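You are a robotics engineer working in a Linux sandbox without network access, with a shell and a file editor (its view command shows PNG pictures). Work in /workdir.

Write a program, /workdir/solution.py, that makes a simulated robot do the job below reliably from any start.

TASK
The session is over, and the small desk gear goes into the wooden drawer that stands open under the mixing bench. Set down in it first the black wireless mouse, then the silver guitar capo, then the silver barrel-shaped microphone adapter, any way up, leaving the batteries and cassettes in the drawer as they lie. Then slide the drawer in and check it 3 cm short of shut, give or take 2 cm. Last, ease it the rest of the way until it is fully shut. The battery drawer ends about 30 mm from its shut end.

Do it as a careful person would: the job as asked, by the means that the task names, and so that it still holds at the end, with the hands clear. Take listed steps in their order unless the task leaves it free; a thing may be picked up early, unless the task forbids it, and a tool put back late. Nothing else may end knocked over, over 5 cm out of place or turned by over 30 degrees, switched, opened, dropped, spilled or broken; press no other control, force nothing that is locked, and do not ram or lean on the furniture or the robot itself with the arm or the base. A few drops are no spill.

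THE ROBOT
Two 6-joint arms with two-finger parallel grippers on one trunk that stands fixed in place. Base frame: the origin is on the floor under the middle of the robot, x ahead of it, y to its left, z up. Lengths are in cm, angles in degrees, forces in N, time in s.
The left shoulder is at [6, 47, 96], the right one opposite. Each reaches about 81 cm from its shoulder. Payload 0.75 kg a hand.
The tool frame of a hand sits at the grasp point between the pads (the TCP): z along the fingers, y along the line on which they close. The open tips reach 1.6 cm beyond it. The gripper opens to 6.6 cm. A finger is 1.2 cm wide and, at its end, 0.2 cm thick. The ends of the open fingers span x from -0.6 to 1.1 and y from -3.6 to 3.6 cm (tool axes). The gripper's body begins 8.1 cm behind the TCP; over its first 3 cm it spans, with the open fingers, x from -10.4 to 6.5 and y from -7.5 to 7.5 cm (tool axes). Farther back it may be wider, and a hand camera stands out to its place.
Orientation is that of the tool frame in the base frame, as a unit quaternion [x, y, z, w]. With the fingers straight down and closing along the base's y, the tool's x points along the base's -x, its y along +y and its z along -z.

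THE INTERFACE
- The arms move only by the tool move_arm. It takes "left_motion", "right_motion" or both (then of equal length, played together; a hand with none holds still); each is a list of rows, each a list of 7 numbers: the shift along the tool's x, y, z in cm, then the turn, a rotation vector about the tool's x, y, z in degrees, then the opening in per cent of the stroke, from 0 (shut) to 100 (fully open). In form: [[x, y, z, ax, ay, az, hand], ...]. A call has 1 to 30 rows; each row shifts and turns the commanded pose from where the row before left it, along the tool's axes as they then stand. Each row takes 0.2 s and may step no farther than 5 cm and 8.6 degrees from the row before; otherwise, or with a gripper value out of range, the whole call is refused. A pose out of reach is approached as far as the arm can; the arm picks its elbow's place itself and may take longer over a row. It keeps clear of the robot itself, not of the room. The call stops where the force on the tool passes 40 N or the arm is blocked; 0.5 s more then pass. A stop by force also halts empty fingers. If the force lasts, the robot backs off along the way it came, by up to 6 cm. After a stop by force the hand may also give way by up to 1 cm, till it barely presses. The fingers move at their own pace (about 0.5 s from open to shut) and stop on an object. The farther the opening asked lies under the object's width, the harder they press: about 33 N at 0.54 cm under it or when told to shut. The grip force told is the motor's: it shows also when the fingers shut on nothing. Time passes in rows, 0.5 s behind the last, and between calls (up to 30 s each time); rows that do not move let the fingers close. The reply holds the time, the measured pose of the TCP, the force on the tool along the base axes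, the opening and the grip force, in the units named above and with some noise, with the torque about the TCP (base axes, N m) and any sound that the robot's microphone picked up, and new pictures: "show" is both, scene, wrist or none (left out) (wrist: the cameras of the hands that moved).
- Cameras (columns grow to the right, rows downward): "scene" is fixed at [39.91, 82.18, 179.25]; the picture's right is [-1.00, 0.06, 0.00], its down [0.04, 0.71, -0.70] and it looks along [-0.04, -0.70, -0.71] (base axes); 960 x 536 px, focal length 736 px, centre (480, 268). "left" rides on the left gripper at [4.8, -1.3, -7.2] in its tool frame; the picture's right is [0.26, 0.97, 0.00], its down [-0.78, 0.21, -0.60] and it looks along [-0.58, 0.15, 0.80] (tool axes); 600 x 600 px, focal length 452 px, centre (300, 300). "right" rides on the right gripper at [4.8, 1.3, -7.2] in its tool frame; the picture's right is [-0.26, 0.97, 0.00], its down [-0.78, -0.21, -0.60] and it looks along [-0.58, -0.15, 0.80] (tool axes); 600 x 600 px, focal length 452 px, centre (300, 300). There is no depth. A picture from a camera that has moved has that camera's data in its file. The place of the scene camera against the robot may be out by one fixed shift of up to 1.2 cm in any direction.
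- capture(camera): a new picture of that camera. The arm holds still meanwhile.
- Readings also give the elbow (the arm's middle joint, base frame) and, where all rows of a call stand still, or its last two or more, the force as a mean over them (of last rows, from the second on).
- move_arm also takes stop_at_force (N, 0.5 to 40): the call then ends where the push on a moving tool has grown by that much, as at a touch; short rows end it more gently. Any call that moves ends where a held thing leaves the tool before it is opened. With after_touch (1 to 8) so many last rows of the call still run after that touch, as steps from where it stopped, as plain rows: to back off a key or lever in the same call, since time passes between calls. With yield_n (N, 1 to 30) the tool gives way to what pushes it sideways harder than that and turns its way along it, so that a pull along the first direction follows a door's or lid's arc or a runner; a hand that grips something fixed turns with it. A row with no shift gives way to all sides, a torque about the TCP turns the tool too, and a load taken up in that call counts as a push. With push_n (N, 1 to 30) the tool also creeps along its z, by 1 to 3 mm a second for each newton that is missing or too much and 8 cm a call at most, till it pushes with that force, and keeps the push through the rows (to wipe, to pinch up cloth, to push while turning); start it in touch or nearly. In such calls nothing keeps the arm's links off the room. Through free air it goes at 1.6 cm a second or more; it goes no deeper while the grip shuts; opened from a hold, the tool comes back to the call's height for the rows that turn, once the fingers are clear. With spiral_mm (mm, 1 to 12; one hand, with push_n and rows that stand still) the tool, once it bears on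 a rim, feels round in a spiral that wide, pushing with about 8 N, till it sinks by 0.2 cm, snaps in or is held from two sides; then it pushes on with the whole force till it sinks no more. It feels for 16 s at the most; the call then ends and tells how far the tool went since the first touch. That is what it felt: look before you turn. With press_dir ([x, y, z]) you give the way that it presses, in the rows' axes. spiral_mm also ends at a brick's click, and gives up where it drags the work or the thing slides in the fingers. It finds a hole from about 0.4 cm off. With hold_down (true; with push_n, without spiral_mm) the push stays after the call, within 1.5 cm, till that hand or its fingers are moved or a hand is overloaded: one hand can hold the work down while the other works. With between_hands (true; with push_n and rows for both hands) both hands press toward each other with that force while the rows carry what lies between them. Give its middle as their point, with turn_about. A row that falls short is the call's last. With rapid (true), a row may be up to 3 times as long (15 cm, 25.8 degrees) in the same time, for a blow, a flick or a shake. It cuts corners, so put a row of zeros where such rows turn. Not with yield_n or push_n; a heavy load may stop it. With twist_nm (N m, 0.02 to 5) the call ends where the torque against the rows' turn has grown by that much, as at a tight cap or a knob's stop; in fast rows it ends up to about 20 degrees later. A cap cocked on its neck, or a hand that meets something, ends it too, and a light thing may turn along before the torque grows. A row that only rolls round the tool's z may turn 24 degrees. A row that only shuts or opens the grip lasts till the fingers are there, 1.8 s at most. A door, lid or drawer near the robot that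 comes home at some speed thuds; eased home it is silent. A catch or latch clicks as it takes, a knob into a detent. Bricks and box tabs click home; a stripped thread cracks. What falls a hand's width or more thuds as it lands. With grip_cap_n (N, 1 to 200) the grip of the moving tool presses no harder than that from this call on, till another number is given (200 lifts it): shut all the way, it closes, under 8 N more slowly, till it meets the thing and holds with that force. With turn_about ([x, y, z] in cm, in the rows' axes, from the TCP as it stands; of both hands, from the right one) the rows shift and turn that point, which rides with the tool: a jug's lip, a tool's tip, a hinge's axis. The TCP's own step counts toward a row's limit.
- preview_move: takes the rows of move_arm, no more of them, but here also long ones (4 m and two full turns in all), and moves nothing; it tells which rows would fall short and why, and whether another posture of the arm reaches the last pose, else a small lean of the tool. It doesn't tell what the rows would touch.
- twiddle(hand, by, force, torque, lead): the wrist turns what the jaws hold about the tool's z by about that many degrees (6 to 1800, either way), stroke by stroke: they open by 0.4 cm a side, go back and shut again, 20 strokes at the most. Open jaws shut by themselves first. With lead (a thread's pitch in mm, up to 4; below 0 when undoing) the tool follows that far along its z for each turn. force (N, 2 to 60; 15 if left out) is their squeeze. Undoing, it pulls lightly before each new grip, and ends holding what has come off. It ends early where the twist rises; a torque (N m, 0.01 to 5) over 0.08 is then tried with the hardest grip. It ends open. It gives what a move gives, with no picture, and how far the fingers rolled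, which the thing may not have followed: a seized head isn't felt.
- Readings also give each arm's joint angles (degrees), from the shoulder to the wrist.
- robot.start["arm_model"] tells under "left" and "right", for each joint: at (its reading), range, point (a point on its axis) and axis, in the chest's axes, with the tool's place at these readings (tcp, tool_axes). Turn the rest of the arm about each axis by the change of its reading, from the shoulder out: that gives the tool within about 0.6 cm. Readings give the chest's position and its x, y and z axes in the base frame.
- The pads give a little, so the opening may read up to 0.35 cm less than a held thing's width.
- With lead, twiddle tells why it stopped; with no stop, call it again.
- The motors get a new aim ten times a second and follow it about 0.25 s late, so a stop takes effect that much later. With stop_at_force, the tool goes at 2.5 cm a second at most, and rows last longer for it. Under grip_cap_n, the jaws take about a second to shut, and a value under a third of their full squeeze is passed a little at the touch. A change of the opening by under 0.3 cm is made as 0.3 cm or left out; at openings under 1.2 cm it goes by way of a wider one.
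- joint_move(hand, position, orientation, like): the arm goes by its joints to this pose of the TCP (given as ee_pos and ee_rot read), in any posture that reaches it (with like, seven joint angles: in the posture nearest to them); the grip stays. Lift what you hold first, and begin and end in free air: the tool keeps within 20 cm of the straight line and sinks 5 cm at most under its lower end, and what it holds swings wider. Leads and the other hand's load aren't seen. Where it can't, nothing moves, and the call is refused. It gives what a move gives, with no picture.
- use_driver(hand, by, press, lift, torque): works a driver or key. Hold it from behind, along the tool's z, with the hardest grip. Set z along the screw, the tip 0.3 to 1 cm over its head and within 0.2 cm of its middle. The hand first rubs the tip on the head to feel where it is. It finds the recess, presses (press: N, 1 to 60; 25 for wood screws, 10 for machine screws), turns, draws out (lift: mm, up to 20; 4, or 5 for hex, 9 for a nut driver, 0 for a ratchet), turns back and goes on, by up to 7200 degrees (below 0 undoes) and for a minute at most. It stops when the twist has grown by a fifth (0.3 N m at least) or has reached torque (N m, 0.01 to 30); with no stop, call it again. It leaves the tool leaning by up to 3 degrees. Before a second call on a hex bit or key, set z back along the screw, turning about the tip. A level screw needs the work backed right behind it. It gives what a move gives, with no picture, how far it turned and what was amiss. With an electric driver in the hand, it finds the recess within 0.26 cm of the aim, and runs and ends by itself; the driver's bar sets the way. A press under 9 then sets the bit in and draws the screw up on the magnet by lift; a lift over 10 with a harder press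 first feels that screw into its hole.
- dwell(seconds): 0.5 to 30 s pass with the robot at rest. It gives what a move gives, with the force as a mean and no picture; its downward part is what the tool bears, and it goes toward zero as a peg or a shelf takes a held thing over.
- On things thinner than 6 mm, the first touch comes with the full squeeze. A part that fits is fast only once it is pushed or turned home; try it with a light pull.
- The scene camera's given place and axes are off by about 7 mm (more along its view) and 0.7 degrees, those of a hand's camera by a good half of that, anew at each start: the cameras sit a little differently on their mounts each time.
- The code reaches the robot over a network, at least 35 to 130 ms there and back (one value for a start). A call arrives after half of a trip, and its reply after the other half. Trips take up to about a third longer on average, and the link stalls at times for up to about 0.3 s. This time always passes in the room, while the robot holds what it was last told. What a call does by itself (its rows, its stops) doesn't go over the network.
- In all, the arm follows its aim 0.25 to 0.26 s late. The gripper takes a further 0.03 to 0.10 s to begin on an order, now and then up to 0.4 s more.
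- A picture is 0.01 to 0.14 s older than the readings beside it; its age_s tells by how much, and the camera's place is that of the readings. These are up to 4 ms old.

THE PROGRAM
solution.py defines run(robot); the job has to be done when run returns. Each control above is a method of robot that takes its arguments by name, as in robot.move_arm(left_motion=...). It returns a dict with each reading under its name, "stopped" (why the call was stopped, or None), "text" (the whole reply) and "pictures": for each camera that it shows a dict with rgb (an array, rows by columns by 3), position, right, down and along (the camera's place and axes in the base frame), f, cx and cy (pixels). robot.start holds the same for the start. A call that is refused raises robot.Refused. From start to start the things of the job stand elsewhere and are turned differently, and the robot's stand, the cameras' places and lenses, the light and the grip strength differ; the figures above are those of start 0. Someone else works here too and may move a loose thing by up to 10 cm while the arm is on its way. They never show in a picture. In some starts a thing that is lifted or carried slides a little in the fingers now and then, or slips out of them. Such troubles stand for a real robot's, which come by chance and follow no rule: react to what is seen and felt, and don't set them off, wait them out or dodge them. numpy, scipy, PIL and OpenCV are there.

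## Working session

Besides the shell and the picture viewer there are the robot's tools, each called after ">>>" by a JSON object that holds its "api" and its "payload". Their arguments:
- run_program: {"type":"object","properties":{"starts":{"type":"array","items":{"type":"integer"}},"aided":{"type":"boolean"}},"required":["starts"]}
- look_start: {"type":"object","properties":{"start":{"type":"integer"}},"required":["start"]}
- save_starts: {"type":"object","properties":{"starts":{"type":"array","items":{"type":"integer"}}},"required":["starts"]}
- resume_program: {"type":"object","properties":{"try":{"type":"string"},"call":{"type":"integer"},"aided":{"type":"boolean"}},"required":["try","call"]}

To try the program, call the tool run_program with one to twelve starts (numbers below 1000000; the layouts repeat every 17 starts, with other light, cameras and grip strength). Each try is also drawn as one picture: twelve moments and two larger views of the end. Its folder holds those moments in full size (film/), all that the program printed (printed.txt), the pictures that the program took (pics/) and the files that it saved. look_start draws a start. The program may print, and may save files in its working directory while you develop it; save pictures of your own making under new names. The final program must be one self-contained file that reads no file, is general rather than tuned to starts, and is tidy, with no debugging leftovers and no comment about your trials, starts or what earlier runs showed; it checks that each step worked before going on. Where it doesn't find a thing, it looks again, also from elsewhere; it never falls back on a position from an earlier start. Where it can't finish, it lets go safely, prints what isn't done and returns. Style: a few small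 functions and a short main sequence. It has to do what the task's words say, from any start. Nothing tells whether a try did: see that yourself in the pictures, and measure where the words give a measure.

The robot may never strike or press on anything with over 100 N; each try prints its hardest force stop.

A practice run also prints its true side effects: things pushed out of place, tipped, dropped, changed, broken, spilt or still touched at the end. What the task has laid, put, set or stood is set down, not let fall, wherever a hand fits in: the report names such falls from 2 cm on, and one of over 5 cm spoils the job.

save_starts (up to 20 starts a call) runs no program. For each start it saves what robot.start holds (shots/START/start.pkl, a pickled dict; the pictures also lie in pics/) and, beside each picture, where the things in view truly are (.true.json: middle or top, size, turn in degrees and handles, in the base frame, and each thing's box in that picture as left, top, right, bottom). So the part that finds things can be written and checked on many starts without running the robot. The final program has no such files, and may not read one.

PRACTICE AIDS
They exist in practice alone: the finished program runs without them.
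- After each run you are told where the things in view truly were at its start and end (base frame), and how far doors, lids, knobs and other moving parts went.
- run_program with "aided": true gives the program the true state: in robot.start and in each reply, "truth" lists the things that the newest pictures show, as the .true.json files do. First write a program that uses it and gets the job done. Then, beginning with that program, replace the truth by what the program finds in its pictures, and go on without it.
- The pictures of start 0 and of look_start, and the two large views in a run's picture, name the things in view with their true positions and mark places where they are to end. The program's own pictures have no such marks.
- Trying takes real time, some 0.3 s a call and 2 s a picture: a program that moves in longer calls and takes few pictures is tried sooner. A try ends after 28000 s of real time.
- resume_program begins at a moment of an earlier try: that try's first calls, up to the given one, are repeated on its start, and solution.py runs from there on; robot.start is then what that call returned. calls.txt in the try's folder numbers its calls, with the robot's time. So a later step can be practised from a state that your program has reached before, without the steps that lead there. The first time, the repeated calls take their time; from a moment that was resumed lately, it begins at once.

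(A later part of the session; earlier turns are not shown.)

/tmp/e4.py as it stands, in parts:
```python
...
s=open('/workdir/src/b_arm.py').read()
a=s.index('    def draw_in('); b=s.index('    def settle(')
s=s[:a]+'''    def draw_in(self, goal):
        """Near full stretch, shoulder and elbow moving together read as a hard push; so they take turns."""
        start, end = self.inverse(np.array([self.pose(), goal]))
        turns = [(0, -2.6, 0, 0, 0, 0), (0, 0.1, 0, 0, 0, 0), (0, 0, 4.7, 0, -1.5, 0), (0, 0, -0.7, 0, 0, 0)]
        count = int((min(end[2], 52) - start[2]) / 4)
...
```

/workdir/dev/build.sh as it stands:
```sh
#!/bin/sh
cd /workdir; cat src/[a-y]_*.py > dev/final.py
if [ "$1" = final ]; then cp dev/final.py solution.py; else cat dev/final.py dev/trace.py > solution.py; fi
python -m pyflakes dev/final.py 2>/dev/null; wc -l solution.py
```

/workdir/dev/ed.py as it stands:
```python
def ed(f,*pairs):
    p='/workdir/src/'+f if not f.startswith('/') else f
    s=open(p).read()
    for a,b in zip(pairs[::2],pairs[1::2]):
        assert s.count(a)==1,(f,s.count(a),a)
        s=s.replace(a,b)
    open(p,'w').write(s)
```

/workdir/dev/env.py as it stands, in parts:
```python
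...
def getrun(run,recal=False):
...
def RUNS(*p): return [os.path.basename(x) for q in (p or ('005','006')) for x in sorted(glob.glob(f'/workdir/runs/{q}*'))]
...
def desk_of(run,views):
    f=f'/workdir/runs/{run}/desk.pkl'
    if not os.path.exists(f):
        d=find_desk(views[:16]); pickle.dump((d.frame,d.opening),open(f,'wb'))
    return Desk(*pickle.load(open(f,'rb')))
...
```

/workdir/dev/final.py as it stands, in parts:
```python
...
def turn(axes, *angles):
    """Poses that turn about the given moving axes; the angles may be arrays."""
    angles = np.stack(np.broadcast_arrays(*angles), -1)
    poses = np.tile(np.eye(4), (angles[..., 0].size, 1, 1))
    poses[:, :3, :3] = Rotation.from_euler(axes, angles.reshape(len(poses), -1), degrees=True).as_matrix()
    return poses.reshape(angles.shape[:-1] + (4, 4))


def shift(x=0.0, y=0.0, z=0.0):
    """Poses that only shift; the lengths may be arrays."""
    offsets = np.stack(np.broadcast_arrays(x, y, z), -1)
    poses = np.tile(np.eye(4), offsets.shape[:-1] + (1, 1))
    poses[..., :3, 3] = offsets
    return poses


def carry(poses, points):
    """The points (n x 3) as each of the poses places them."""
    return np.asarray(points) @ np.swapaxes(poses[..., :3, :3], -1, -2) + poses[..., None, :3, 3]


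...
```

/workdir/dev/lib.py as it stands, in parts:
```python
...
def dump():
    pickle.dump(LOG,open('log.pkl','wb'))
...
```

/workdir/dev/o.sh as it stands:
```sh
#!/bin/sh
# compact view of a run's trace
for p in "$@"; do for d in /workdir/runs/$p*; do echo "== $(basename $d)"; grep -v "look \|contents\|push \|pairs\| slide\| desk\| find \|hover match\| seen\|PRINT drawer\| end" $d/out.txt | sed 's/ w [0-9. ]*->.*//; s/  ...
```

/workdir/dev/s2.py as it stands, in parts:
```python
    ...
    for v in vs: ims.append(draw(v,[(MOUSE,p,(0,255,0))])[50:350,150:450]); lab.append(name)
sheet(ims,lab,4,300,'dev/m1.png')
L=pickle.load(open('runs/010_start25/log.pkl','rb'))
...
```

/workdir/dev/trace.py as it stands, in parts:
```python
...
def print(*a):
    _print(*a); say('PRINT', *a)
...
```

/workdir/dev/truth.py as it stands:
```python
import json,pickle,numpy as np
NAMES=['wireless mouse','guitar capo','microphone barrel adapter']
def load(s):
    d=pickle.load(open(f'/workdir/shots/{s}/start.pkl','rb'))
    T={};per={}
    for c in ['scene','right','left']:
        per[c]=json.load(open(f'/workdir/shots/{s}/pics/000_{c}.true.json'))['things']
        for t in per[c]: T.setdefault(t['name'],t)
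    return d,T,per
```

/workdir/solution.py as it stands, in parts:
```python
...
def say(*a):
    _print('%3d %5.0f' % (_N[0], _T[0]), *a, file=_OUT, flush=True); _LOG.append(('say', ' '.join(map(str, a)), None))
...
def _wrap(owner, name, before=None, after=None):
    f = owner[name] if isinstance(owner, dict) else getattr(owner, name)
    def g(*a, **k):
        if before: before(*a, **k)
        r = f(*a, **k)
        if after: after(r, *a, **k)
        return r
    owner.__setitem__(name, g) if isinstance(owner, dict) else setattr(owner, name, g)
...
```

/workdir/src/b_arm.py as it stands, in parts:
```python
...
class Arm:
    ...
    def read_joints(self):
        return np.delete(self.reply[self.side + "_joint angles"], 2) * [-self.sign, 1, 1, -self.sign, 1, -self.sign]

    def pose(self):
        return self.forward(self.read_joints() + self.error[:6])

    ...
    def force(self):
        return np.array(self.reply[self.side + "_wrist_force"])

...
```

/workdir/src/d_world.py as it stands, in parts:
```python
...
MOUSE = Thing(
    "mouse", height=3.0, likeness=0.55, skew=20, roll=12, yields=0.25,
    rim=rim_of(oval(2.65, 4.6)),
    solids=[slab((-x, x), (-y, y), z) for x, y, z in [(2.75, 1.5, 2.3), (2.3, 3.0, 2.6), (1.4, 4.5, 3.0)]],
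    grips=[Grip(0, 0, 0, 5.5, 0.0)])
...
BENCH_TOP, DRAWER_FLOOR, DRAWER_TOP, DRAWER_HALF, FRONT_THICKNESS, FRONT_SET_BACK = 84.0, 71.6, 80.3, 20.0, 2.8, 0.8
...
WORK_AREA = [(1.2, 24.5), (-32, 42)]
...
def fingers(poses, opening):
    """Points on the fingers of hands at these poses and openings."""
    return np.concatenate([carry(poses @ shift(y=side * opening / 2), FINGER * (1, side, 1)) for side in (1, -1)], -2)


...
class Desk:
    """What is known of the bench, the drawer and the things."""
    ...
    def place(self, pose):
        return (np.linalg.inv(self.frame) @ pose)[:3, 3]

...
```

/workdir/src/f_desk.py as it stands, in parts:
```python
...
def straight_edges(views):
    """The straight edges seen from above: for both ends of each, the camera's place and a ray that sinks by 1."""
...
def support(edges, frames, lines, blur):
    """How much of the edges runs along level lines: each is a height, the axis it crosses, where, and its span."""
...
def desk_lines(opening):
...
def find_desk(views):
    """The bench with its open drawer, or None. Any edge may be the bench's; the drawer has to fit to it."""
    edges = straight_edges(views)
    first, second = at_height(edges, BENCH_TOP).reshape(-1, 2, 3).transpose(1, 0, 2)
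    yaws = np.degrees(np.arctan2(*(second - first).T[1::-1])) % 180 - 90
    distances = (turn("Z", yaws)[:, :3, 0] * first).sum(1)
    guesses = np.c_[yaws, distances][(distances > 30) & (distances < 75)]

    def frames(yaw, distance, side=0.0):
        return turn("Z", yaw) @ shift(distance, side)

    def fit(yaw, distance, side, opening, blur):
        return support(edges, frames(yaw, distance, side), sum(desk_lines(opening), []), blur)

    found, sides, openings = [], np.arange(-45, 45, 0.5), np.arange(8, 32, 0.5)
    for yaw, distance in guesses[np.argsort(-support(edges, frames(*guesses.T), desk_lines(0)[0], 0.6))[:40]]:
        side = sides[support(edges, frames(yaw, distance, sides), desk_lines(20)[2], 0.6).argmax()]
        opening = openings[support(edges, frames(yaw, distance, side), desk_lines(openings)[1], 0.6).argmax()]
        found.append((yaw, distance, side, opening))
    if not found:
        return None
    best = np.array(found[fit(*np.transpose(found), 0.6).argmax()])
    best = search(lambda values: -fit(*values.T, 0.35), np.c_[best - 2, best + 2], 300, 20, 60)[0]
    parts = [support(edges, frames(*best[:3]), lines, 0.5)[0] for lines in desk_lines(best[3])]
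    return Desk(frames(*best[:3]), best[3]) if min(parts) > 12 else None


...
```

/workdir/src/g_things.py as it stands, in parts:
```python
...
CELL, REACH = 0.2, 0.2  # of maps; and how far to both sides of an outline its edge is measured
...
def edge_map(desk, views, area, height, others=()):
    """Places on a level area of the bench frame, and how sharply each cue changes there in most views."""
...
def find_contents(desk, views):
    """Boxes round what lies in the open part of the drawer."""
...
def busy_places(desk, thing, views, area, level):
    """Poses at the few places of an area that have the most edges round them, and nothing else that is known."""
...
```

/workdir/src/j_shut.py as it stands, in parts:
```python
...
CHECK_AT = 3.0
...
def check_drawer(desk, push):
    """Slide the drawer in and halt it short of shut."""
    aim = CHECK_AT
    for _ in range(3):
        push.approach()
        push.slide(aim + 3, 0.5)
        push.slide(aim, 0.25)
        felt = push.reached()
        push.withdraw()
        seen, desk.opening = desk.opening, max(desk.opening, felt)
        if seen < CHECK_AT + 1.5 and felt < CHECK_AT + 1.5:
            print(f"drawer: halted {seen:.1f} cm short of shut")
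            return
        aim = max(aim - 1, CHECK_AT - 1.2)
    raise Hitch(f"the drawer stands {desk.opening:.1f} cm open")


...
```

```bash
cd /workdir; dev/o.sh 013_start19 | head -30; cat > dev/r1.py <<'E'
import sys; sys.path.insert(0,'dev')
from env import *
name='013_start19'
arms,views,V,fr=getrun(name,recal=True); desk=find_desk(views[:16]); desk.contents=find_contents(desk,views[:16])
T=load(2)[1]
for n in NAMES: print(n,desk.place(shift(*T[n]['centre'])))
places,edges=edge_map(desk,views[:16],WORK_AREA,BENCH_TOP+1,[])
raw=np.tanh(edges[...,0]/0.25)**2+np.tanh(edges[...,2]/0.35)**2
busy=cv2.GaussianBlur(raw,(0,0),2/CELL,borderType=cv2.BORDER_CONSTANT)
for p in busy_places(desk,MOUSE,views[:16],WORK_AREA,BENCH_TOP): print(desk.place(p))
im=np.vstack([raw/2,busy/busy.max()])
cv2.imwrite('dev/m1.png',cv2.resize((255*im).astype(np.uint8),None,fx=3,fy=3))
print(busy.max())
E
python dev/r1.py
```

```text
== 013_start19
 88 245 mouse left cost 1.5 [ 4. 20. 0.]
102 262 feel [0.16 0.23 0.16] [-15.2 9.2 -0.3] w 6.6
104 266 width 5.49 22.3
123 295 feel [ 0.11 -0.18 0.09] [ 10.2 -10.8 -2.2] w 5.49
133 314 PRINT mouse: set down in the drawer
137 326 capo left cost 7.5 [-25. 36. 0.]
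157 352 feel [ 0. -0.07 0.07] [ 27. -16. 2.9] w 3.56
159 356 width 1.12 21.4
179 385 feel [ 0.09 -0.18 -0.21] [-7.1 6.5 1.1] w 1.12
188 402 PRINT capo: set down in the drawer
195 428 adapter right cost 5.9 [-5. 36. 3.]
209 451 feel [-0.13 -0.04 0.04] [-8.4 -7.5 -2.4] w 6.29
211 456 width 1.66 23.4
235 492 feel [ 0.04 0.15 -0.67] [11.5 15.2 3.3] w 1.66
244 510 PRINT adapter: set down in the drawer
285 613 home True -0.12 [-27.6 11. 12.5]
wireless mouse [ 9.6 45.7 85.5]
guitar capo [18.7 45.4 84.6]
microphone barrel adapter [10.3 21.  84.9]
[10.   1.8 84. ]
[ 9.6 21.  84. ]
[ 11.  -22.8  84. ]
[ 11. -11.  84.]
0.80423343
```

```bash
cd /workdir; head -24 runs/013_start19/out.txt | cut -c1-220; python - <<'E'
import sys; sys.path.insert(0,'dev')
from env import *
T=load(2)[1]
for n in NAMES+['battery drawer tray']: print(n,T[n])
E
```

```text
  0     0 look survey
 43   105 pairs None [ 0.83 -0.49  0.42 -2.    0.19 -3.21 -0.15  0.44 -0.08  0.12 -0.04 -0.04] [ 0.46 -0.17  0.09 -0.18 -0.14 -1.61  0.33  0.02 -0.15  0.28  0.24  0.06]
 43   105 desk (49.8 -28.8 0.0 0) 22.1
 43   105 contents [array([-16.6,  -6.4,   0.8,  16. ]), array([-8. , -1. , 12.6, 18.8])]
 43   105 find mouse False | 0.39(57.4 -26.2 83.5 99) 0.38(59.1 -40.9 83.7 -175) 0.36(61.2 -6.8 84.5 73)
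 43   105 look survey
 83   208 pairs None [ 0.77 -0.57  0.43 -2.04  0.29 -3.19 -0.15  0.39 -0.07  0.02 -0.02 -0.03] [ 0.5  -0.25  0.13 -0.16 -0.11 -1.58  0.32  0.05 -0.14  0.25  0.21  0.05]
 83   208 desk (49.8 12.1 0.0 0) 22.2
 83   208 contents [array([-16.46,  -1.06,  -0.8 ,  18.8 ])]
 83   208 find mouse (58.9 17.1 84.0 -88) | 0.80(58.9 17.1 83.8 -88) 0.47(66.3 16.5 83.6 -95) 0.35(60.9 -6.8 84.8 -103)
 83   208 find capo (68.4 17.0 84.0 -97) | 0.83(68.4 17.0 84.1 -97) 0.72(67.4 16.7 84.3 -6 flipped) 0.40(61.2 -8.8 84.5 179)
 83   208 find adapter (59.8 -7.5 84.0 -26) | 0.66(59.8 -7.5 84.4 -26)
 83   208 look at [58.92 17.09 84.  ]
 88   245 find mouse (59.0 17.0 84.0 94) | 0.77(59.0 17.0 83.4 94) 0.77(59.0 17.0 83.4 -86) 0.27(63.0 7.9 84.2 30)
 88   245 transfer mouse left  cost 1.5 [ 4. 20.  0.] w 5.5 6.6 -> (42.5 4.8 71.6 67) [-23.  20.   0.] wary
 88   245 look hover mouse
 91   250  hover match 0.76 (59.0 16.9 83.7 96)
102   262  feel [0.16 0.23 0.16] [-15.2   9.2  -0.3] w 6.6
104   266  width 5.49 22.3
123   295  feel [ 0.11 -0.18  0.09] [ 10.2 -10.8  -2.2] w 5.49
128   302 look at [42.53  4.75 71.6 ]
133   314 find mouse (42.7 4.8 71.6 -113) | 0.68(42.7 4.8 70.8 -113) 0.68(42.6 4.8 70.8 -114) 0.46(34.4 -5.0 71.5 -90)
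133   314 PRINT mouse: set down in the drawer
133   314 look at [68.37 16.99 84.  ]
wireless mouse {'name': 'wireless mouse', 'centre': [59.4, 16.9, 85.5], 'size': [5.2, 8.0, 3.0], 'yaw': -87.0, 'tilt': 0, 'foot_top_z': [84.0, 87.0], 'box': [520, 260, 594, 299]}
guitar capo {'name': 'guitar capo', 'centre': [68.5, 16.7, 84.6], 'size': [6.7, 6.0, 1.2], 'yaw': -97.0, 'tilt': 0, 'foot_top_z': [84.0, 85.2], 'box': [603, 258, 651, 299]}
microphone barrel adapter {'name': 'microphone barrel adapter', 'centre': [60.1, -7.8, 84.9], 'size': [7.0, 1.8, 1.8], 'yaw': 156.0, 'tilt': 0, 'foot_top_z': [84.0, 85.8], 'box': [565, 427, 632, 463]}
battery drawer tray {'name': 'battery drawer tray', 'top': [49.8, 12.0, 71.6], 'size': [40.0, 36.0], 'yaw': -90.0}
```

View /workdir/dev/m1.png

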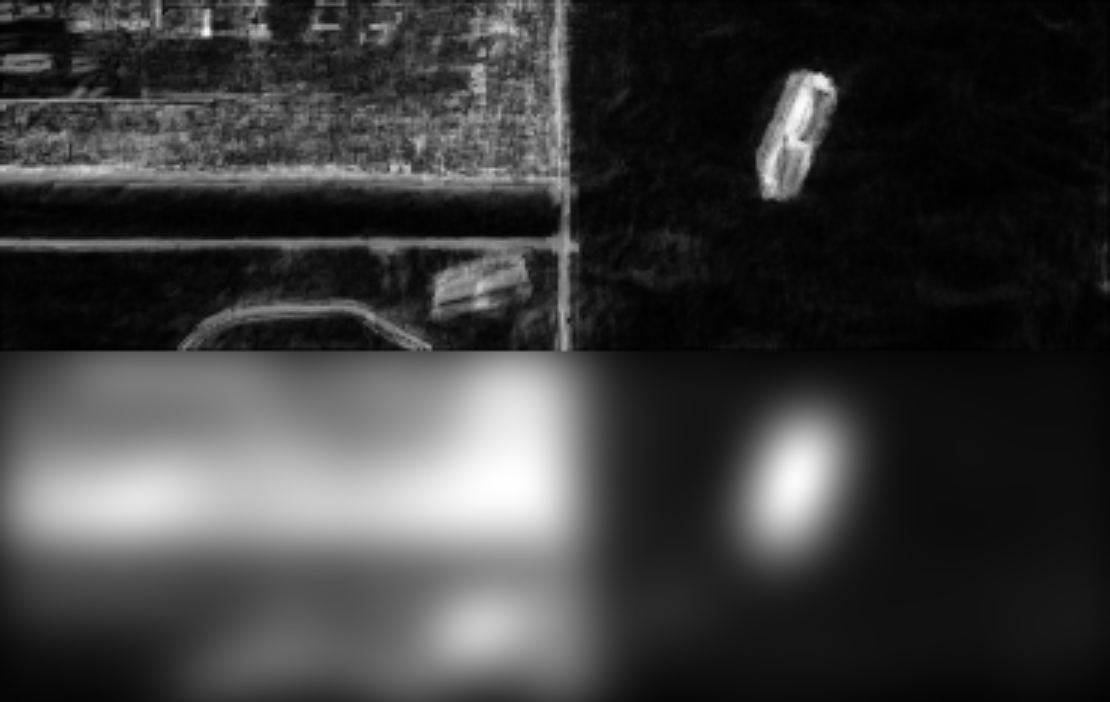

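```bash
cd /workdir; cat > dev/r2.py <<'E'
import sys; sys.path.insert(0,'dev')
from env import *
for name in RUNS(*sys.argv[1:]):
    f=f'runs/{name}/edges.pkl'
    if not os.path.exists(f):
        try: arms,views,V,fr=getrun(name,recal=(name=='013_start19'))
        except Exception as e: print(name,'ERR',e); continue
        if len(views)<16 or any(v is None for v in views[:16]): print(name,'no survey'); continue
        pickle.dump((straight_edges(views[:16]),fr),open(f,'wb'))
    edges,fr=pickle.load(open(f,'rb'))
    sides=np.arange(-60,60,0.25); F=fr@shift(0,sides)
    b,fo,si=desk_lines(22.0)
    sf=np.max([support(edges,F@shift(dx),desk_lines(22.0)[1],0.6) for dx in (-0.5,0,0.5)],0)
    sl,sr=support(edges,F,si[:3],0.6),support(edges,F,si[3:],0.6)
    near=np.abs(sides)<1.5; far=np.abs(sides)>3
    def rep(s): 
        i=np.where(near,s,-1).argmax(); j=np.where(far,s,-1).argmax(); return '%5.0f/%4.0f@%5.1f'%(s[i],s[j],sides[j])
    i=np.where(near,sl+sr,-1).argmax()
    print(name[:3],name[9:].rjust(2),'L %4.0f R %4.0f F %4.0f'%(sl[i],sr[i],sf[i]),'| sum',rep(sl+sr),'| all',rep(sl+sr+sf),'| geo',rep((sl*sr*sf)**(1/3)),flush=True)
E
export OMP_NUM_THREADS=1; (python dev/r2.py 005 006 010 > dev/o1.txt &  python dev/r2.py 011 012 013 > dev/o2.txt; wait); cat dev/o1.txt dev/o2.txt
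```

```text
005  0 L   62 R   52 F  235 | sum   114/  69@ 41.0 | all   349/ 241@ -3.2 | geo    91/  24@ -6.2
005  5 L   62 R   55 F  207 | sum   117/  87@-40.8 | all   324/ 217@ -3.2 | geo    89/  40@-40.5
006  1 L   47 R   51 F  246 | sum    98/  90@-41.0 | all   344/ 253@  3.5 | geo    84/  47@-41.0
006 12 L   57 R   53 F  221 | sum   110/  60@ 40.8 | all   331/ 238@  3.2 | geo    87/  26@  3.2
006 15 L   58 R   60 F  180 | sum   118/  73@-41.2 | all   298/ 193@ -3.2 | geo    86/  28@-41.2
006  2 L   47 R   53 F  192 | sum   100/  98@-40.8 | all   293/ 211@ -3.8 | geo    78/  51@-40.8
006  3 L   53 R   64 F  139 | sum   117/  69@-39.8 | all   256/ 152@  4.2 | geo    78/  30@-39.8
006  4 L   56 R   47 F  177 | sum   103/  63@ 41.0 | all   280/ 193@  4.5 | geo    78/  25@ 40.8
006  7 L   85 R   57 F  169 | sum   142/  83@ 40.8 | all   311/ 181@ -3.5 | geo    94/  31@-40.5
006  9 L   46 R   72 F  173 | sum   118/  97@-40.5 | all   291/ 193@ -6.8 | geo    83/  44@-40.5
010 23 L   67 R   53 F  240 | sum   121/  85@-41.2 | all   361/ 262@ -3.2 | geo    95/  43@-41.2
010 25 L   68 R   65 F  215 | sum   133/  94@-41.0 | all   348/ 233@ -3.2 | geo    98/  46@-41.0
011 27 L   59 R   59 F  222 | sum   118/  83@-40.2 | all   341/ 234@ -3.8 | geo    92/  38@-40.2
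011 28 L   70 R   73 F  215 | sum   143/ 103@-40.5 | all   358/ 233@ -3.2 | geo   103/  44@-40.5
011 30 L   44 R   67 F  245 | sum   111/  89@-40.8 | all   355/ 257@ -3.8 | geo    89/  41@-40.5
011 31 L   62 R   66 F  197 | sum   128/  85@-41.0 | all   325/ 219@ -3.2 | geo    93/  37@-40.8
011 33 L   48 R   62 F  207 | sum   110/  55@-40.8 | all   318/ 220@  5.2 | geo    85/  25@ -4.0
011 40 L   62 R   58 F  231 | sum   120/  86@-41.0 | all   350/ 252@ -3.2 | geo    94/  43@-41.0
012 17 L   60 R   65 F  212 | sum   126/  70@-40.5 | all   338/ 222@ -3.2 | geo    94/  25@-40.8
012 18 L   69 R   44 F  217 | sum   113/  85@-41.0 | all   330/ 232@  4.0 | geo    87/  45@-41.0
012 21 L   56 R   52 F  185 | sum   108/  58@ 40.8 | all   294/ 199@  5.5 | geo    82/  24@  5.5
012 24 L   75 R   52 F  175 | sum   127/  78@ 40.8 | all   303/ 184@ -3.2 | geo    88/  30@-41.0
012 29 L   55 R   45 F  212 | sum   101/  59@ 40.8 | all   313/ 226@  3.2 | geo    81/  22@  3.2
012 32 L   63 R   59 F  167 | sum   121/  69@ 40.5 | all   288/ 183@  3.2 | geo    85/  24@ 14.2
013 19 L   50 R   51 F  191 | sum   101/ 105@-40.8 | all   292/ 202@ -3.5 | geo    79/  54@-40.8
013 20 L   65 R   58 F  171 | sum   123/  78@-40.8 | all   294/ 185@ -3.2 | geo    86/  34@-40.0
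013 22 L   59 R   47 F  181 | sum   106/  78@-41.0 | all   286/ 202@ -3.2 | geo    79/  35@-40.8
013 26 L   57 R   74 F  166 | sum   131/  94@-40.2 | all   297/ 189@ -3.2 | geo    89/  44@-40.5
013 35 L   54 R   48 F  212 | sum   102/  78@-41.0 | all   314/ 223@  5.8 | geo    82/  37@-41.0
013 48 L   70 R   64 F  197 | sum   134/  96@-41.0 | all   331/ 216@ -3.2 | geo    96/  40@-40.8
```

```bash
cd /workdir; cat dev/ed.py; cp -r src dev/src_013; python - <<'E'
import sys; sys.path.insert(0,'dev')
from ed import ed
ed('f_desk.py',
'''        side = sides[support(edges, frames(yaw, distance, sides), desk_lines(20)[2], 0.6).argmax()]
        opening = openings[support(edges, frames(yaw, distance, side), desk_lines(openings)[1], 0.6).argmax()]
        found.append((yaw, distance, side, opening))
''',
'''        walls = support(edges, frames(yaw, distance, sides), desk_lines(20)[2], 0.6)
        for side in sides[np.argsort(-walls * (walls == maximum_filter(walls, 9)))[:4]]:
            opening = openings[support(edges, frames(yaw, distance, side), desk_lines(openings)[1], 0.6).argmax()]
            found.append((yaw, distance, side, opening))
''')
E
cat > dev/r3.py <<'E'
import sys; sys.path.insert(0,'dev')
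from env import *
import inspect
src=open('src/f_desk.py').read()
src=src.replace("    best = np.array(found[fit(","    DBG[:]=[np.array(found),fit(*np.transpose(found),0.6)]\n    best = np.array(found[fit(")
src=src.replace("    return Desk(frames(","    DBG.append(parts)\n    return Desk(frames(")
G=dict(globals()); G['DBG']=DBG=[]; exec(src,G)
G['straight_edges']=lambda e:e
rng=np.random.default_rng(1)
for name in RUNS(*sys.argv[1:]):
    edges,fr=pickle.load(open(f'runs/{name}/edges.pkl','rb')); out=[]
    for keep in (1.0,0.6):
        m=np.repeat(rng.random(len(edges[0])//2)<keep,2); t=time.process_time()
        d=G['find_desk']((edges[0][m],edges[1][m])); t=time.process_time()-t
        F,s,parts=DBG; P=turn('Z',F[:,0])@shift(F[:,1],F[:,2]); good=(np.linalg.norm((P-fr)[:,:2,3],axis=1)<2.5)&(np.abs(F[:,3]-22)<2)
        j=np.where(good,-1,s).argmax(); e=(np.linalg.inv(fr)@d.frame) if d else np.eye(4)*99
        out.append('%4.0f/%4.0f (%5.1f %5.1f %4.1f) err %4.1f %4.1f %4.1f parts %3.0f %3.0f %3.0f %.1fs'%(s[good].max(initial=0),s[j],*(np.linalg.inv(fr)@P[j])[:2,3],F[j,3],e[0,3],e[1,3],d.opening if d else 0,*parts,t))
    print(name[9:].rjust(2),' | '.join(out),flush=True)
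E
export OMP_NUM_THREADS=1; (python dev/r3.py 005 006 010 011_start2 > dev/o1.txt &  python dev/r3.py 011_start3 011_start4 012 013 > dev/o2.txt; wait); cat dev/o1.txt dev/o2.txt
```

```text
def ed(f,*pairs):
    p='/workdir/src/'+f if not f.startswith('/') else f
    s=open(p).read()
    for a,b in zip(pairs[::2],pairs[1::2]):
        assert s.count(a)==1,(f,s.count(a),a)
        s=s.replace(a,b)
    open(p,'w').write(s)
 0  649/ 481 (  0.2 -14.7 22.0) err  0.3  0.0 22.0 parts 273 219 102 3.8s |  362/ 322 ( -2.3  -0.1 19.5) err  0.3  0.0 22.0 parts 147 124  58 2.0s
 5  554/ 298 (  1.1 -33.3 22.5) err  0.9  0.5 22.3 parts 209 188 102 4.5s |  316/ 171 (  1.2 -33.5 22.5) err  0.9  0.0 22.3 parts 119 106  64 2.3s
 1  604/ 368 (  0.2 -34.0 22.0) err  0.2  0.1 22.0 parts 232 230  86 4.3s |  324/ 269 ( -2.3  -0.1 19.5) err  0.2  0.0 22.0 parts 129 110  54 2.1s
12  629/ 518 (  0.1  -5.8 22.0) err  0.2 -0.1 21.9 parts 267 211  98 3.9s |  406/ 345 (  0.1  -5.9 22.0) err  0.2 -0.0 21.9 parts 179 131  64 2.1s
15  609/ 534 ( -3.4  -0.6 19.5) err -0.8 -0.6 22.1 parts 262 193 106 4.1s |  342/ 317 ( -3.3  -0.1 19.5) err -0.8 -0.5 22.0 parts 138 118  56 1.9s
 2  497/ 338 ( -2.7   0.2 19.5) err -0.0 -0.1 22.0 parts 191 172  89 3.9s |  298/ 240 ( -2.5  -0.0 19.5) err -0.0 -0.0 21.9 parts 118 108  47 2.3s
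 3  505/ 279 (  0.4 -32.8 22.0) err -0.1  0.3 22.1 parts 219 134 103 4.1s |  283/ 185 ( -5.5   0.5 16.5) err -0.1  0.3 22.1 parts 138  67  52 2.0s
 4  552/ 432 (  0.7  22.1 22.0) err  0.5 -0.0 22.2 parts 247 170  92 3.8s |  348/ 272 (  0.7  21.6 22.0) err  0.6 -0.0 22.2 parts 143 122  59 2.0s
 7  590/ 482 ( -2.5   0.0 19.0) err  0.3  0.0 21.9 parts 256 155 126 4.1s |  318/ 278 ( -4.1   0.2 17.5) err  0.3  0.0 21.9 parts 129  86  72 2.7s
 9  443/ 342 ( -0.2  -6.7 22.0) err -0.3  0.5 21.8 parts 132 158 103 5.4s |  284/ 233 ( -2.8   0.4 19.5) err -0.3  0.6 21.8 parts  85 102  65 2.9s
23  644/ 352 ( -0.1 -33.4 22.0) err -0.2 -0.3 22.0 parts 258 227 103 6.1s |  398/ 319 ( -2.4  -0.0 20.0) err -0.2 -0.2 22.1 parts 154 136  72 2.6s
25  606/ 351 ( -0.2 -33.5 22.0) err -0.2 -0.3 22.1 parts 244 197 115 4.1s |  341/ 259 ( -2.8  -0.4 19.5) err -0.2 -0.4 22.1 parts 147 106  61 2.0s
27  588/ 303 ( -0.1 -33.0 22.0) err -0.4  0.3 22.0 parts 228 203 102 3.3s |  366/ 296 ( -3.0   0.2 19.5) err -0.5  0.1 21.9 parts 143 144  44 1.8s
28  613/ 349 ( -0.4 -32.7 22.0) err -0.5  0.3 22.0 parts 237 194 123 4.2s |  378/ 267 ( -6.2   0.5 16.5) err -0.6  0.3 22.0 parts 152  86 101 2.2s
30  667/ 349 ( -0.1  41.0  8.0) err -0.1 -0.2 21.9 parts 293 219  96 4.1s |  434/ 347 ( -2.6   0.0 19.5) err -0.1 -0.1 21.9 parts 187 159  49 2.3s
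31  564/ 318 ( -0.1 -33.1 22.0) err  0.0 -0.0 22.1 parts 222 177 112 3.6s |  332/ 266 ( -6.0  -0.1 16.0) err  0.0 -0.1 22.1 parts 108 114  80 2.1s
33  588/ 448 (  0.4  22.1 22.0) err  0.2 -0.3 22.1 parts 248 191  99 3.7s |  347/ 290 (  0.4  22.1 22.0) err  0.2 -0.2 22.0 parts 154 124  41 1.8s
40  634/ 344 ( -0.1 -34.9 22.0) err -0.2 -0.1 22.1 parts 255 219 101 3.7s |  380/ 221 ( -0.1 -32.9 22.0) err -0.1 -0.2 22.1 parts 147 156  43 2.2s
17  631/ 420 (  0.1 -18.8 22.0) err  0.2 -0.1 22.0 parts 270 194 112 3.9s |  396/ 316 (  0.3   8.7 22.0) err  0.2 -0.2 22.0 parts 157 126  78 2.1s
18  582/ 341 (  0.2 -33.5 22.0) err  0.2 -0.1 21.9 parts 219 209 100 4.5s |  377/ 227 (  0.4 -33.3 22.0) err  0.3  0.0 22.0 parts 129 149  64 2.7s
21  530/ 389 (  0.5  22.1 22.0) err  0.4 -0.1 22.1 parts 213 175  98 3.9s |  325/ 279 ( -2.4  -0.1 19.5) err  0.4 -0.1 22.2 parts 117 126  59 1.9s
24  580/ 442 ( -4.2  -0.2 17.5) err  0.4  0.0 21.9 parts 255 157 114 3.8s |  354/ 298 ( -3.8  -0.1 18.0) err  0.4 -0.0 21.9 parts 139 110  74 2.0s
29  599/ 496 (  0.3  -5.3 22.0) err  0.3 -0.3 21.9 parts 256 200  90 3.6s |  365/ 269 ( -2.3  -0.2 19.5) err  0.3 -0.1 21.9 parts 158 121  54 2.3s
32  616/ 508 ( -3.1  -0.7 20.0) err -0.9 -0.6 22.1 parts 257 203 108 5.4s |  352/ 306 ( -3.1  -0.2 20.0) err -0.9 -0.5 22.0 parts 133 134  57 2.6s
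19  518/ 413 ( -2.7  -0.1 19.5) err -0.0  0.1 22.1 parts 207 179  90 5.2s |  354/ 304 ( -2.7   0.2 19.5) err  0.0  0.1 22.1 parts 113 148  65 2.8s
20  540/ 289 ( -0.5  41.7 10.0) err -0.0  0.3 22.1 parts 216 160 104 5.6s |  303/ 236 ( -7.0   0.8 15.0) err -0.0  0.9 22.0 parts 111  94  67 2.2s
22  503/ 406 ( -1.8   0.0 19.5) err  1.0  0.6 22.4 parts 193 164  92 3.4s |  339/ 275 ( -1.9   0.5 19.5) err  1.0  0.6 22.4 parts 132 106  66 2.0s
26  469/ 356 ( -5.1   0.5 17.0) err -0.4  0.5 21.8 parts 151 157 115 5.7s |  288/ 230 ( -0.3  -8.3 22.0) err -0.4  0.5 21.8 parts 100 101  58 2.5s
35  589/ 333 (  0.5 -34.6 22.0) err  0.2  0.2 22.0 parts 242 202  89 4.2s |  344/ 277 ( -2.8  -0.1 19.0) err  0.2  0.1 21.9 parts 149 114  44 2.1s
48  545/ 298 ( -0.1 -33.6 22.0) err  0.0 -0.0 22.1 parts 200 177 116 3.4s |  357/ 216 ( -0.0 -34.1 22.0) err  0.0  0.2 22.1 parts 156 115  57 2.0s
```

```bash
cd /workdir; cat dev/s3.py; for r in 013_start26 013_start19 012_start17 013_start35; do echo == $r; grep -nE "push|slide|seen|home" runs/$r/out.txt | cut -c1-160; done
```

```text
import pickle,sys,numpy as np
np.set_printoptions(precision=2,suppress=True,linewidth=170)
L=pickle.load(open('runs/%s/log.pkl'%sys.argv[1],'rb'))
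C=[(name,kw,rep) for name,kw,rep in L[1:] if name not in('say','found')]
for n,(name,kw,rep) in enumerate(C,1):
    if int(sys.argv[2])<=(n if int(sys.argv[2])>0 else n-len(C))<=int(sys.argv[3]) and name=='move_arm':
        s=list(kw)[0][:-7]; print(n,s[0],len(kw[s+'_motion']),np.round(np.sum(np.array(kw[s+'_motion'])[:,:3],0),2),rep[s+'_ee_pos'],rep[s+'_wrist_force'],rep[s+'_width'],(rep['stopped'] or '')[:40])
== 013_start26
41:197   358 push left 1.0 [10.47 75.77 -4.61 27.51  0.06 54.9 ]
42:197   358 push right 295.7 [-18.    78.    -1.32  32.23   0.56  70.  ]
43:203   380  slide 6.0 reached 6.04
44:204   384  slide 3.0 reached 3.08
46:212   407  seen 2.0
48:217   428  slide 1.5 reached 1.59
49:241   456  home True -0.39 [-29.1  -1.4  13.5]
51:249   480  seen 0.1
== 013_start19
46:244   510 push left 2.6 [10.26 77.3   8.32  6.59  5.6  59.59]
47:244   510 push right 3.9 [-18.    77.3    0.     6.49   8.03  63.81]
48:252   541  slide 6.0 reached 6.24
49:253   544  slide 3.0 reached 3.24
51:260   568  seen 2.2
53:265   589  slide 1.5 reached 1.45
54:285   613  home True -0.12 [-27.6  11.   12.5]
56:293   636  seen -0.1
== 012_start17
38:193   398 push left 3.3 [18.   77.14 -0.07  5.23 -1.8  61.29]
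39:193   398 push right 2.4 [-10.12  77.23  -4.16   5.74  -2.61  58.51]
40:201   424  slide 6.0 reached 6.01
41:202   428  slide 3.0 reached 3.02
43:209   448  seen 2.4
45:214   471  slide 1.5 reached 1.50
47:233   495  home True -0.01 [-4.1 -1.5  3.3]
49:240   515  seen -0.0
== 013_start35
41:203   391 push left 1.3 [11.11 75.77 -0.31 27.18 -0.3  56.33]
42:203   391 push right 2.6 [-18.    75.93  -0.35  28.61   9.84  58.74]
43:212   426  slide 6.0 reached 6.04
44:213   430  slide 3.0 reached 2.98
46:220   451  seen 3.0
48:225   472  slide 1.5 reached 1.69
50:245   496  home True -0.08 [-2.8  1.8  2.4]
52:253   518  seen -0.0
```

```bash
cd /workdir; cat > dev/r4.py <<'E'
import sys; sys.path.insert(0,'dev')
from env import *
name=sys.argv[1]
arms,views,V,fr=getrun(name); desk=desk_of(name,views)
L=pickle.load(open(f'runs/{name}/log.pkl','rb'))
C=[(n,kw,rep) for n,kw,rep in L[1:] if n not in('say','found')]
np.set_printoptions(precision=1,suppress=True,linewidth=170)
for n in range(int(sys.argv[2]),int(sys.argv[3])+1):
    nm,kw,rep=C[n-1]
    if nm!='move_arm': continue
    s=list(kw)[0][:-7]; a=arms[s=='right']; a.reply=rep
    tips=carry(np.linalg.inv(desk.frame),fingers(a.pose(),0.0)); t=tips[tips[:,0].argmax()]
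    print(n,len(kw[s+'_motion']),'open %.2f'%(FRONT_SET_BACK-t[0]),t[1:],a.read_joints(),a.force())
E
python dev/r4.py 013_start26 200 243; python dev/r4.py 013_start19 250 270
```

```text
200 10 open 24.40 [10.6 75.7] [ -64.5   28.9  115.5   39.1   47.1 -132.8] [ 0.4 -3.   6.3]
201 30 open 11.92 [10.4 75.4] [ -51.3   32.   119.    61.8   46.9 -141.8] [-14.5  -5.5   6.2]
202 10 open 7.38 [10.5 75.3] [ -46.7   34.8  118.5   70.9   49.3 -146. ] [-16.3  -3.3   8. ]
203 4 open 6.04 [10.5 75.3] [ -45.2   35.7  118.1   73.2   50.  -146.8] [-16.8  -2.5  10.4]
204 14 open 3.08 [10.5 75.3] [ -41.9   37.8  117.1   78.6   51.7 -148.8] [-19.2  -2.3   8.3]
205 6 open 5.41 [10.2 76. ] [ -44.1   34.8  117.2   70.7   50.9 -146. ] [ 10.2  -8.6 -11.1]
206 10 open 5.56 [10.  85.9] [ -44.1   18.8  117.4   60.8   57.4 -128.6] [ 9.1 -8.2 -8.9]
207 30 open 3.65 [ 7.7 92.9] [-37.5  20.3  93.   39.8  75.7 -59.9] [-14.2  11.1  -2.4]
208 30 open 3.17 [  4.6 100.7] [-29.5  33.6  64.   15.5  97.1  19.6] [-22.2  12.4  -6. ]
209 5 open 2.59 [  3.6 101.2] [-28.5  35.1  59.6  12.2 100.3  30.7] [-23.   12.4  -5.7]
211 19 open 1.75 [ -0.2 102.2] [-23.5  38.4  52.5  -8.4 101.  -36.5] [-26.5  10.6  -7.1]
213 30 open 4.77 [ 7.6 88.7] [-35.9  25.2  91.1  32.8  76.  -90.5] [ 17.  -11.7  -2.6]
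214 22 open 5.40 [10.5 88.2] [ -44.2   15.6  117.3   60.4   59.2 -126.1] [ 1.6 -0.7  5.1]
215 11 open 5.53 [10.8 75.8] [ -44.5   35.1  117.7   71.8   51.  -145.4] [ 0.9 -1.2  5.5]
216 22 open 2.78 [10.9 75.3] [ -41.6   38.   117.1   78.5   52.3 -149. ] [-20.1  -1.4  10.1]
217 8 open 1.59 [10.8 75.3] [ -40.3   38.9  116.8   81.2   53.  -150.2] [-20.1  -0.8  11. ]
218 3 open 1.53 [10.8 75.3] [ -40.2   38.9  116.7   81.2   53.  -150.2] [-18.4  -2.8   7.1]
219 3 open 1.43 [10.8 75.3] [ -40.1   39.   116.7   81.4   53.1 -150.3] [-20.7  -0.8  10.6]
220 3 open 1.27 [10.8 75.3] [ -40.    39.3  116.3   81.4   53.5 -150.3] [-21.2   1.7  10.3]
221 3 open 1.22 [10.9 75.3] [ -39.9   39.3  116.3   81.3   53.5 -150.2] [-20.3  -1.3   7.5]
222 3 open 1.14 [10.8 75.3] [ -39.8   39.3  116.2   81.4   53.5 -150.2] [-20.2  -1.3  10.9]
223 3 open 0.90 [10.9 75.3] [ -39.4   39.4  115.9   81.1   53.5 -149.9] [-20.5  -1.    8.1]
224 3 open 0.90 [10.8 75.3] [ -39.4   39.4  115.8   81.    53.5 -149.9] [-17.4  -4.8   6.4]
225 3 open 0.76 [10.9 75.3] [ -39.2   39.4  115.8   81.1   53.5 -149.9] [-19.9  -2.6   8.9]
226 3 open 0.68 [10.8 75.3] [ -39.1   39.5  115.7   81.3   53.5 -150.3] [-20.3  -0.7  10.3]
227 3 open 0.56 [10.9 75.3] [ -38.9   39.5  115.7   81.3   53.5 -150.2] [-19.4  -2.4   7.9]
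228 3 open 0.43 [10.4 75.3] [ -38.7   39.5  115.6   81.4   53.4 -150.1] [-17.7  -2.1   7.1]
229 3 open 0.37 [10.3 75.2] [ -38.6   39.6  115.4   81.2   53.4 -150.1] [-23.5   2.2  10. ]
230 3 open 0.30 [10.3 75.3] [ -38.5   39.6  115.3   81.2   53.4 -150.1] [-19.5  -2.7   9. ]
231 3 open 0.24 [10.3 75.3] [ -38.4   39.6  115.3   81.2   53.4 -150.1] [-18.3  -3.3   9.1]
232 3 open 0.16 [10.3 75.2] [ -38.3   39.7  115.2   81.3   53.4 -150.1] [-18.1  -3.7   7.5]
233 3 open 0.10 [10.3 75.3] [ -38.2   39.7  115.1   81.2   53.4 -150.3] [-22.3   0.1   9.9]
234 3 open -0.04 [10.3 75.2] [ -38.    39.8  115.    81.3   53.4 -150.3] [-21.8  -0.9   8.1]
235 3 open -0.11 [10.4 75.2] [ -37.9   39.8  115.    81.3   53.4 -150.3] [-17.9  -4.5   7.6]
236 3 open -0.25 [10.3 75.3] [ -37.7   39.8  114.8   81.3   53.4 -150.2] [-20.4  -3.2   8.3]
237 3 open -0.39 [10.4 75.2] [ -37.5   39.9  114.7   81.3   53.4 -150.3] [-21.5   0.8  10.1]
238 3 open -0.40 [10.3 75.3] [ -37.5   39.9  114.6   81.2   53.5 -150.3] [-23.1  -0.4  10.3]
239 3 open -0.41 [10.3 75.3] [ -37.5   39.9  114.5   81.1   53.5 -150.3] [-25.8  -0.9  11.3]
240 3 open -0.40 [10.3 75.3] [ -37.5   39.9  114.5   81.    53.5 -150.3] [-26.4  -3.   11.8]
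241 3 open -0.39 [10.3 75.2] [ -37.5   40.   114.4   80.9   53.5 -150.3] [-29.1  -1.4  13.5]
242 5 open 1.74 [10.1 76.3] [ -39.9   36.6  116.2   77.4   52.2 -148. ] [ 10.8  -7.5 -12.1]
243 10 open 1.96 [ 9.9 86.1] [ -40.    20.5  117.2   67.6   56.6 -131. ] [11.9 -8.8 -8.9]
250 30 open 10.87 [10.2 76.4] [ -53.3   28.1  124.7   84.9   33.1 -130. ] [-16.6  11.8   9.6]
251 5 open 8.91 [10.1 76.4] [ -52.7   30.9  123.3   93.4   36.4 -136.9] [-16.5  10.3  10.7]
252 7 open 6.24 [10.1 76.4] [ -51.2   34.5  121.2  102.9   40.6 -143.8] [-17.3   9.5   6.5]
253 14 open 3.24 [10.  76.6] [ -49.7   39.   117.8  110.8   46.6 -149.1] [-17.7  10.5   7.1]
254 11 open 5.92 [ 9.9 78. ] [ -49.    29.9  119.3   90.5   34.4 -130.8] [ 2.  -3.3 -9.3]
255 13 open 6.22 [10.  87.8] [ -49.    14.4  118.3   67.6   37.9 -102.7] [ 0.5  2.6 -8.9]
256 30 open 2.57 [ 9.2 93.2] [-47.1  24.8  85.2  39.7  69.2 -33.6] [-12.8  12.9  -2.4]
257 28 open 3.34 [ -1.1 102.1] [-45.1  40.   51.   11.9 101.   35.7] [-14.4  14.3  -4.4]
259 19 open 3.95 [  1.6 101.7] [-42.1  40.   51.4  -6.7  97.1 -32.2] [-5.6  4.9 -1.7]
261 30 open 3.02 [ 9.9 90.8] [-46.9  20.4  98.4  47.   56.1 -82.1] [ 12.2 -13.9  -2.4]
262 12 open 5.35 [10.  90.1] [ -49.    12.7  116.9   68.2   40.  -101.9] [ 10.  -11.7  -4.1]
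263 17 open 5.80 [10.1 77.3] [ -49.3   31.6  119.6   94.7   35.9 -134.9] [ 2.4 -3.6  4.3]
264 23 open 2.40 [10.  76.5] [ -47.9   38.3  116.1  108.5   42.6 -145.2] [-16.7  10.2  10.7]
265 6 open 1.45 [10.  76.5] [ -47.3   39.8  115.   111.3   44.2 -146.9] [-14.8   6.   10.3]
266 3 open 1.41 [10.  76.5] [ -47.3   39.9  114.9  111.3   44.3 -146.9] [-18.   11.3  10.3]
267 3 open 1.36 [ 9.9 76.5] [ -47.3   39.9  114.8  111.3   44.3 -146.9] [-17.4  10.3   9.3]
268 3 open 1.29 [10.  76.5] [ -47.2   40.   114.7  111.3   44.3 -146.8] [-18.6   9.6   9.5]
269 3 open 1.08 [10.  76.4] [ -47.    40.2  114.3  111.1   44.3 -147. ] [-17.1  11.5  10. ]
270 3 open 1.02 [10.  76.4] [ -47.    40.3  114.1  111.    44.3 -146.9] [-16.8   8.5   8.8]
```

```bash
cd /workdir; python - <<'E'
import sys; sys.path.insert(0,'dev')
from ed import ed
ed('j_shut.py',
'''    aim = CHECK_AT
''','''    aim = CHECK_AT + 0.3  # a light drawer runs on a little
''',
'''        if seen < CHECK_AT + 1.5 and felt < CHECK_AT + 1.5:
            print(f"drawer: halted {seen:.1f} cm short of shut")
''','''        if desk.opening < CHECK_AT + 1.5:
            print(f"drawer: halted {seen:.1f} cm short of shut" + ("" if seen > CHECK_AT - 2 else ", too far in"))
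''')
E
cat > dev/drop.py <<'E'


# ======== experiment: lose each thing once over the open drawer
_lower0 = lower; _dropped = set(); _now = [None]
_wrap(_G, 'transfer', lambda d, th, p, wary: _now.__setitem__(0, th.name))
def lower(arm, hand, level):
    if arm.load and level < BENCH_TOP and _now[0] not in _dropped:
        _dropped.add(_now[0]); say('EXPERIMENT drop', _now[0])
        for o in (100, 100, 0):
            arm.reply = arm.robot.move_arm(**{arm.side + '_motion': [[0, 0, 0, 0, 0, 0, o]] * 3})
    _lower0(arm, hand, level)
E
dev/build.sh; cat dev/drop.py >> solution.py
```

```text
1147 solution.py
```

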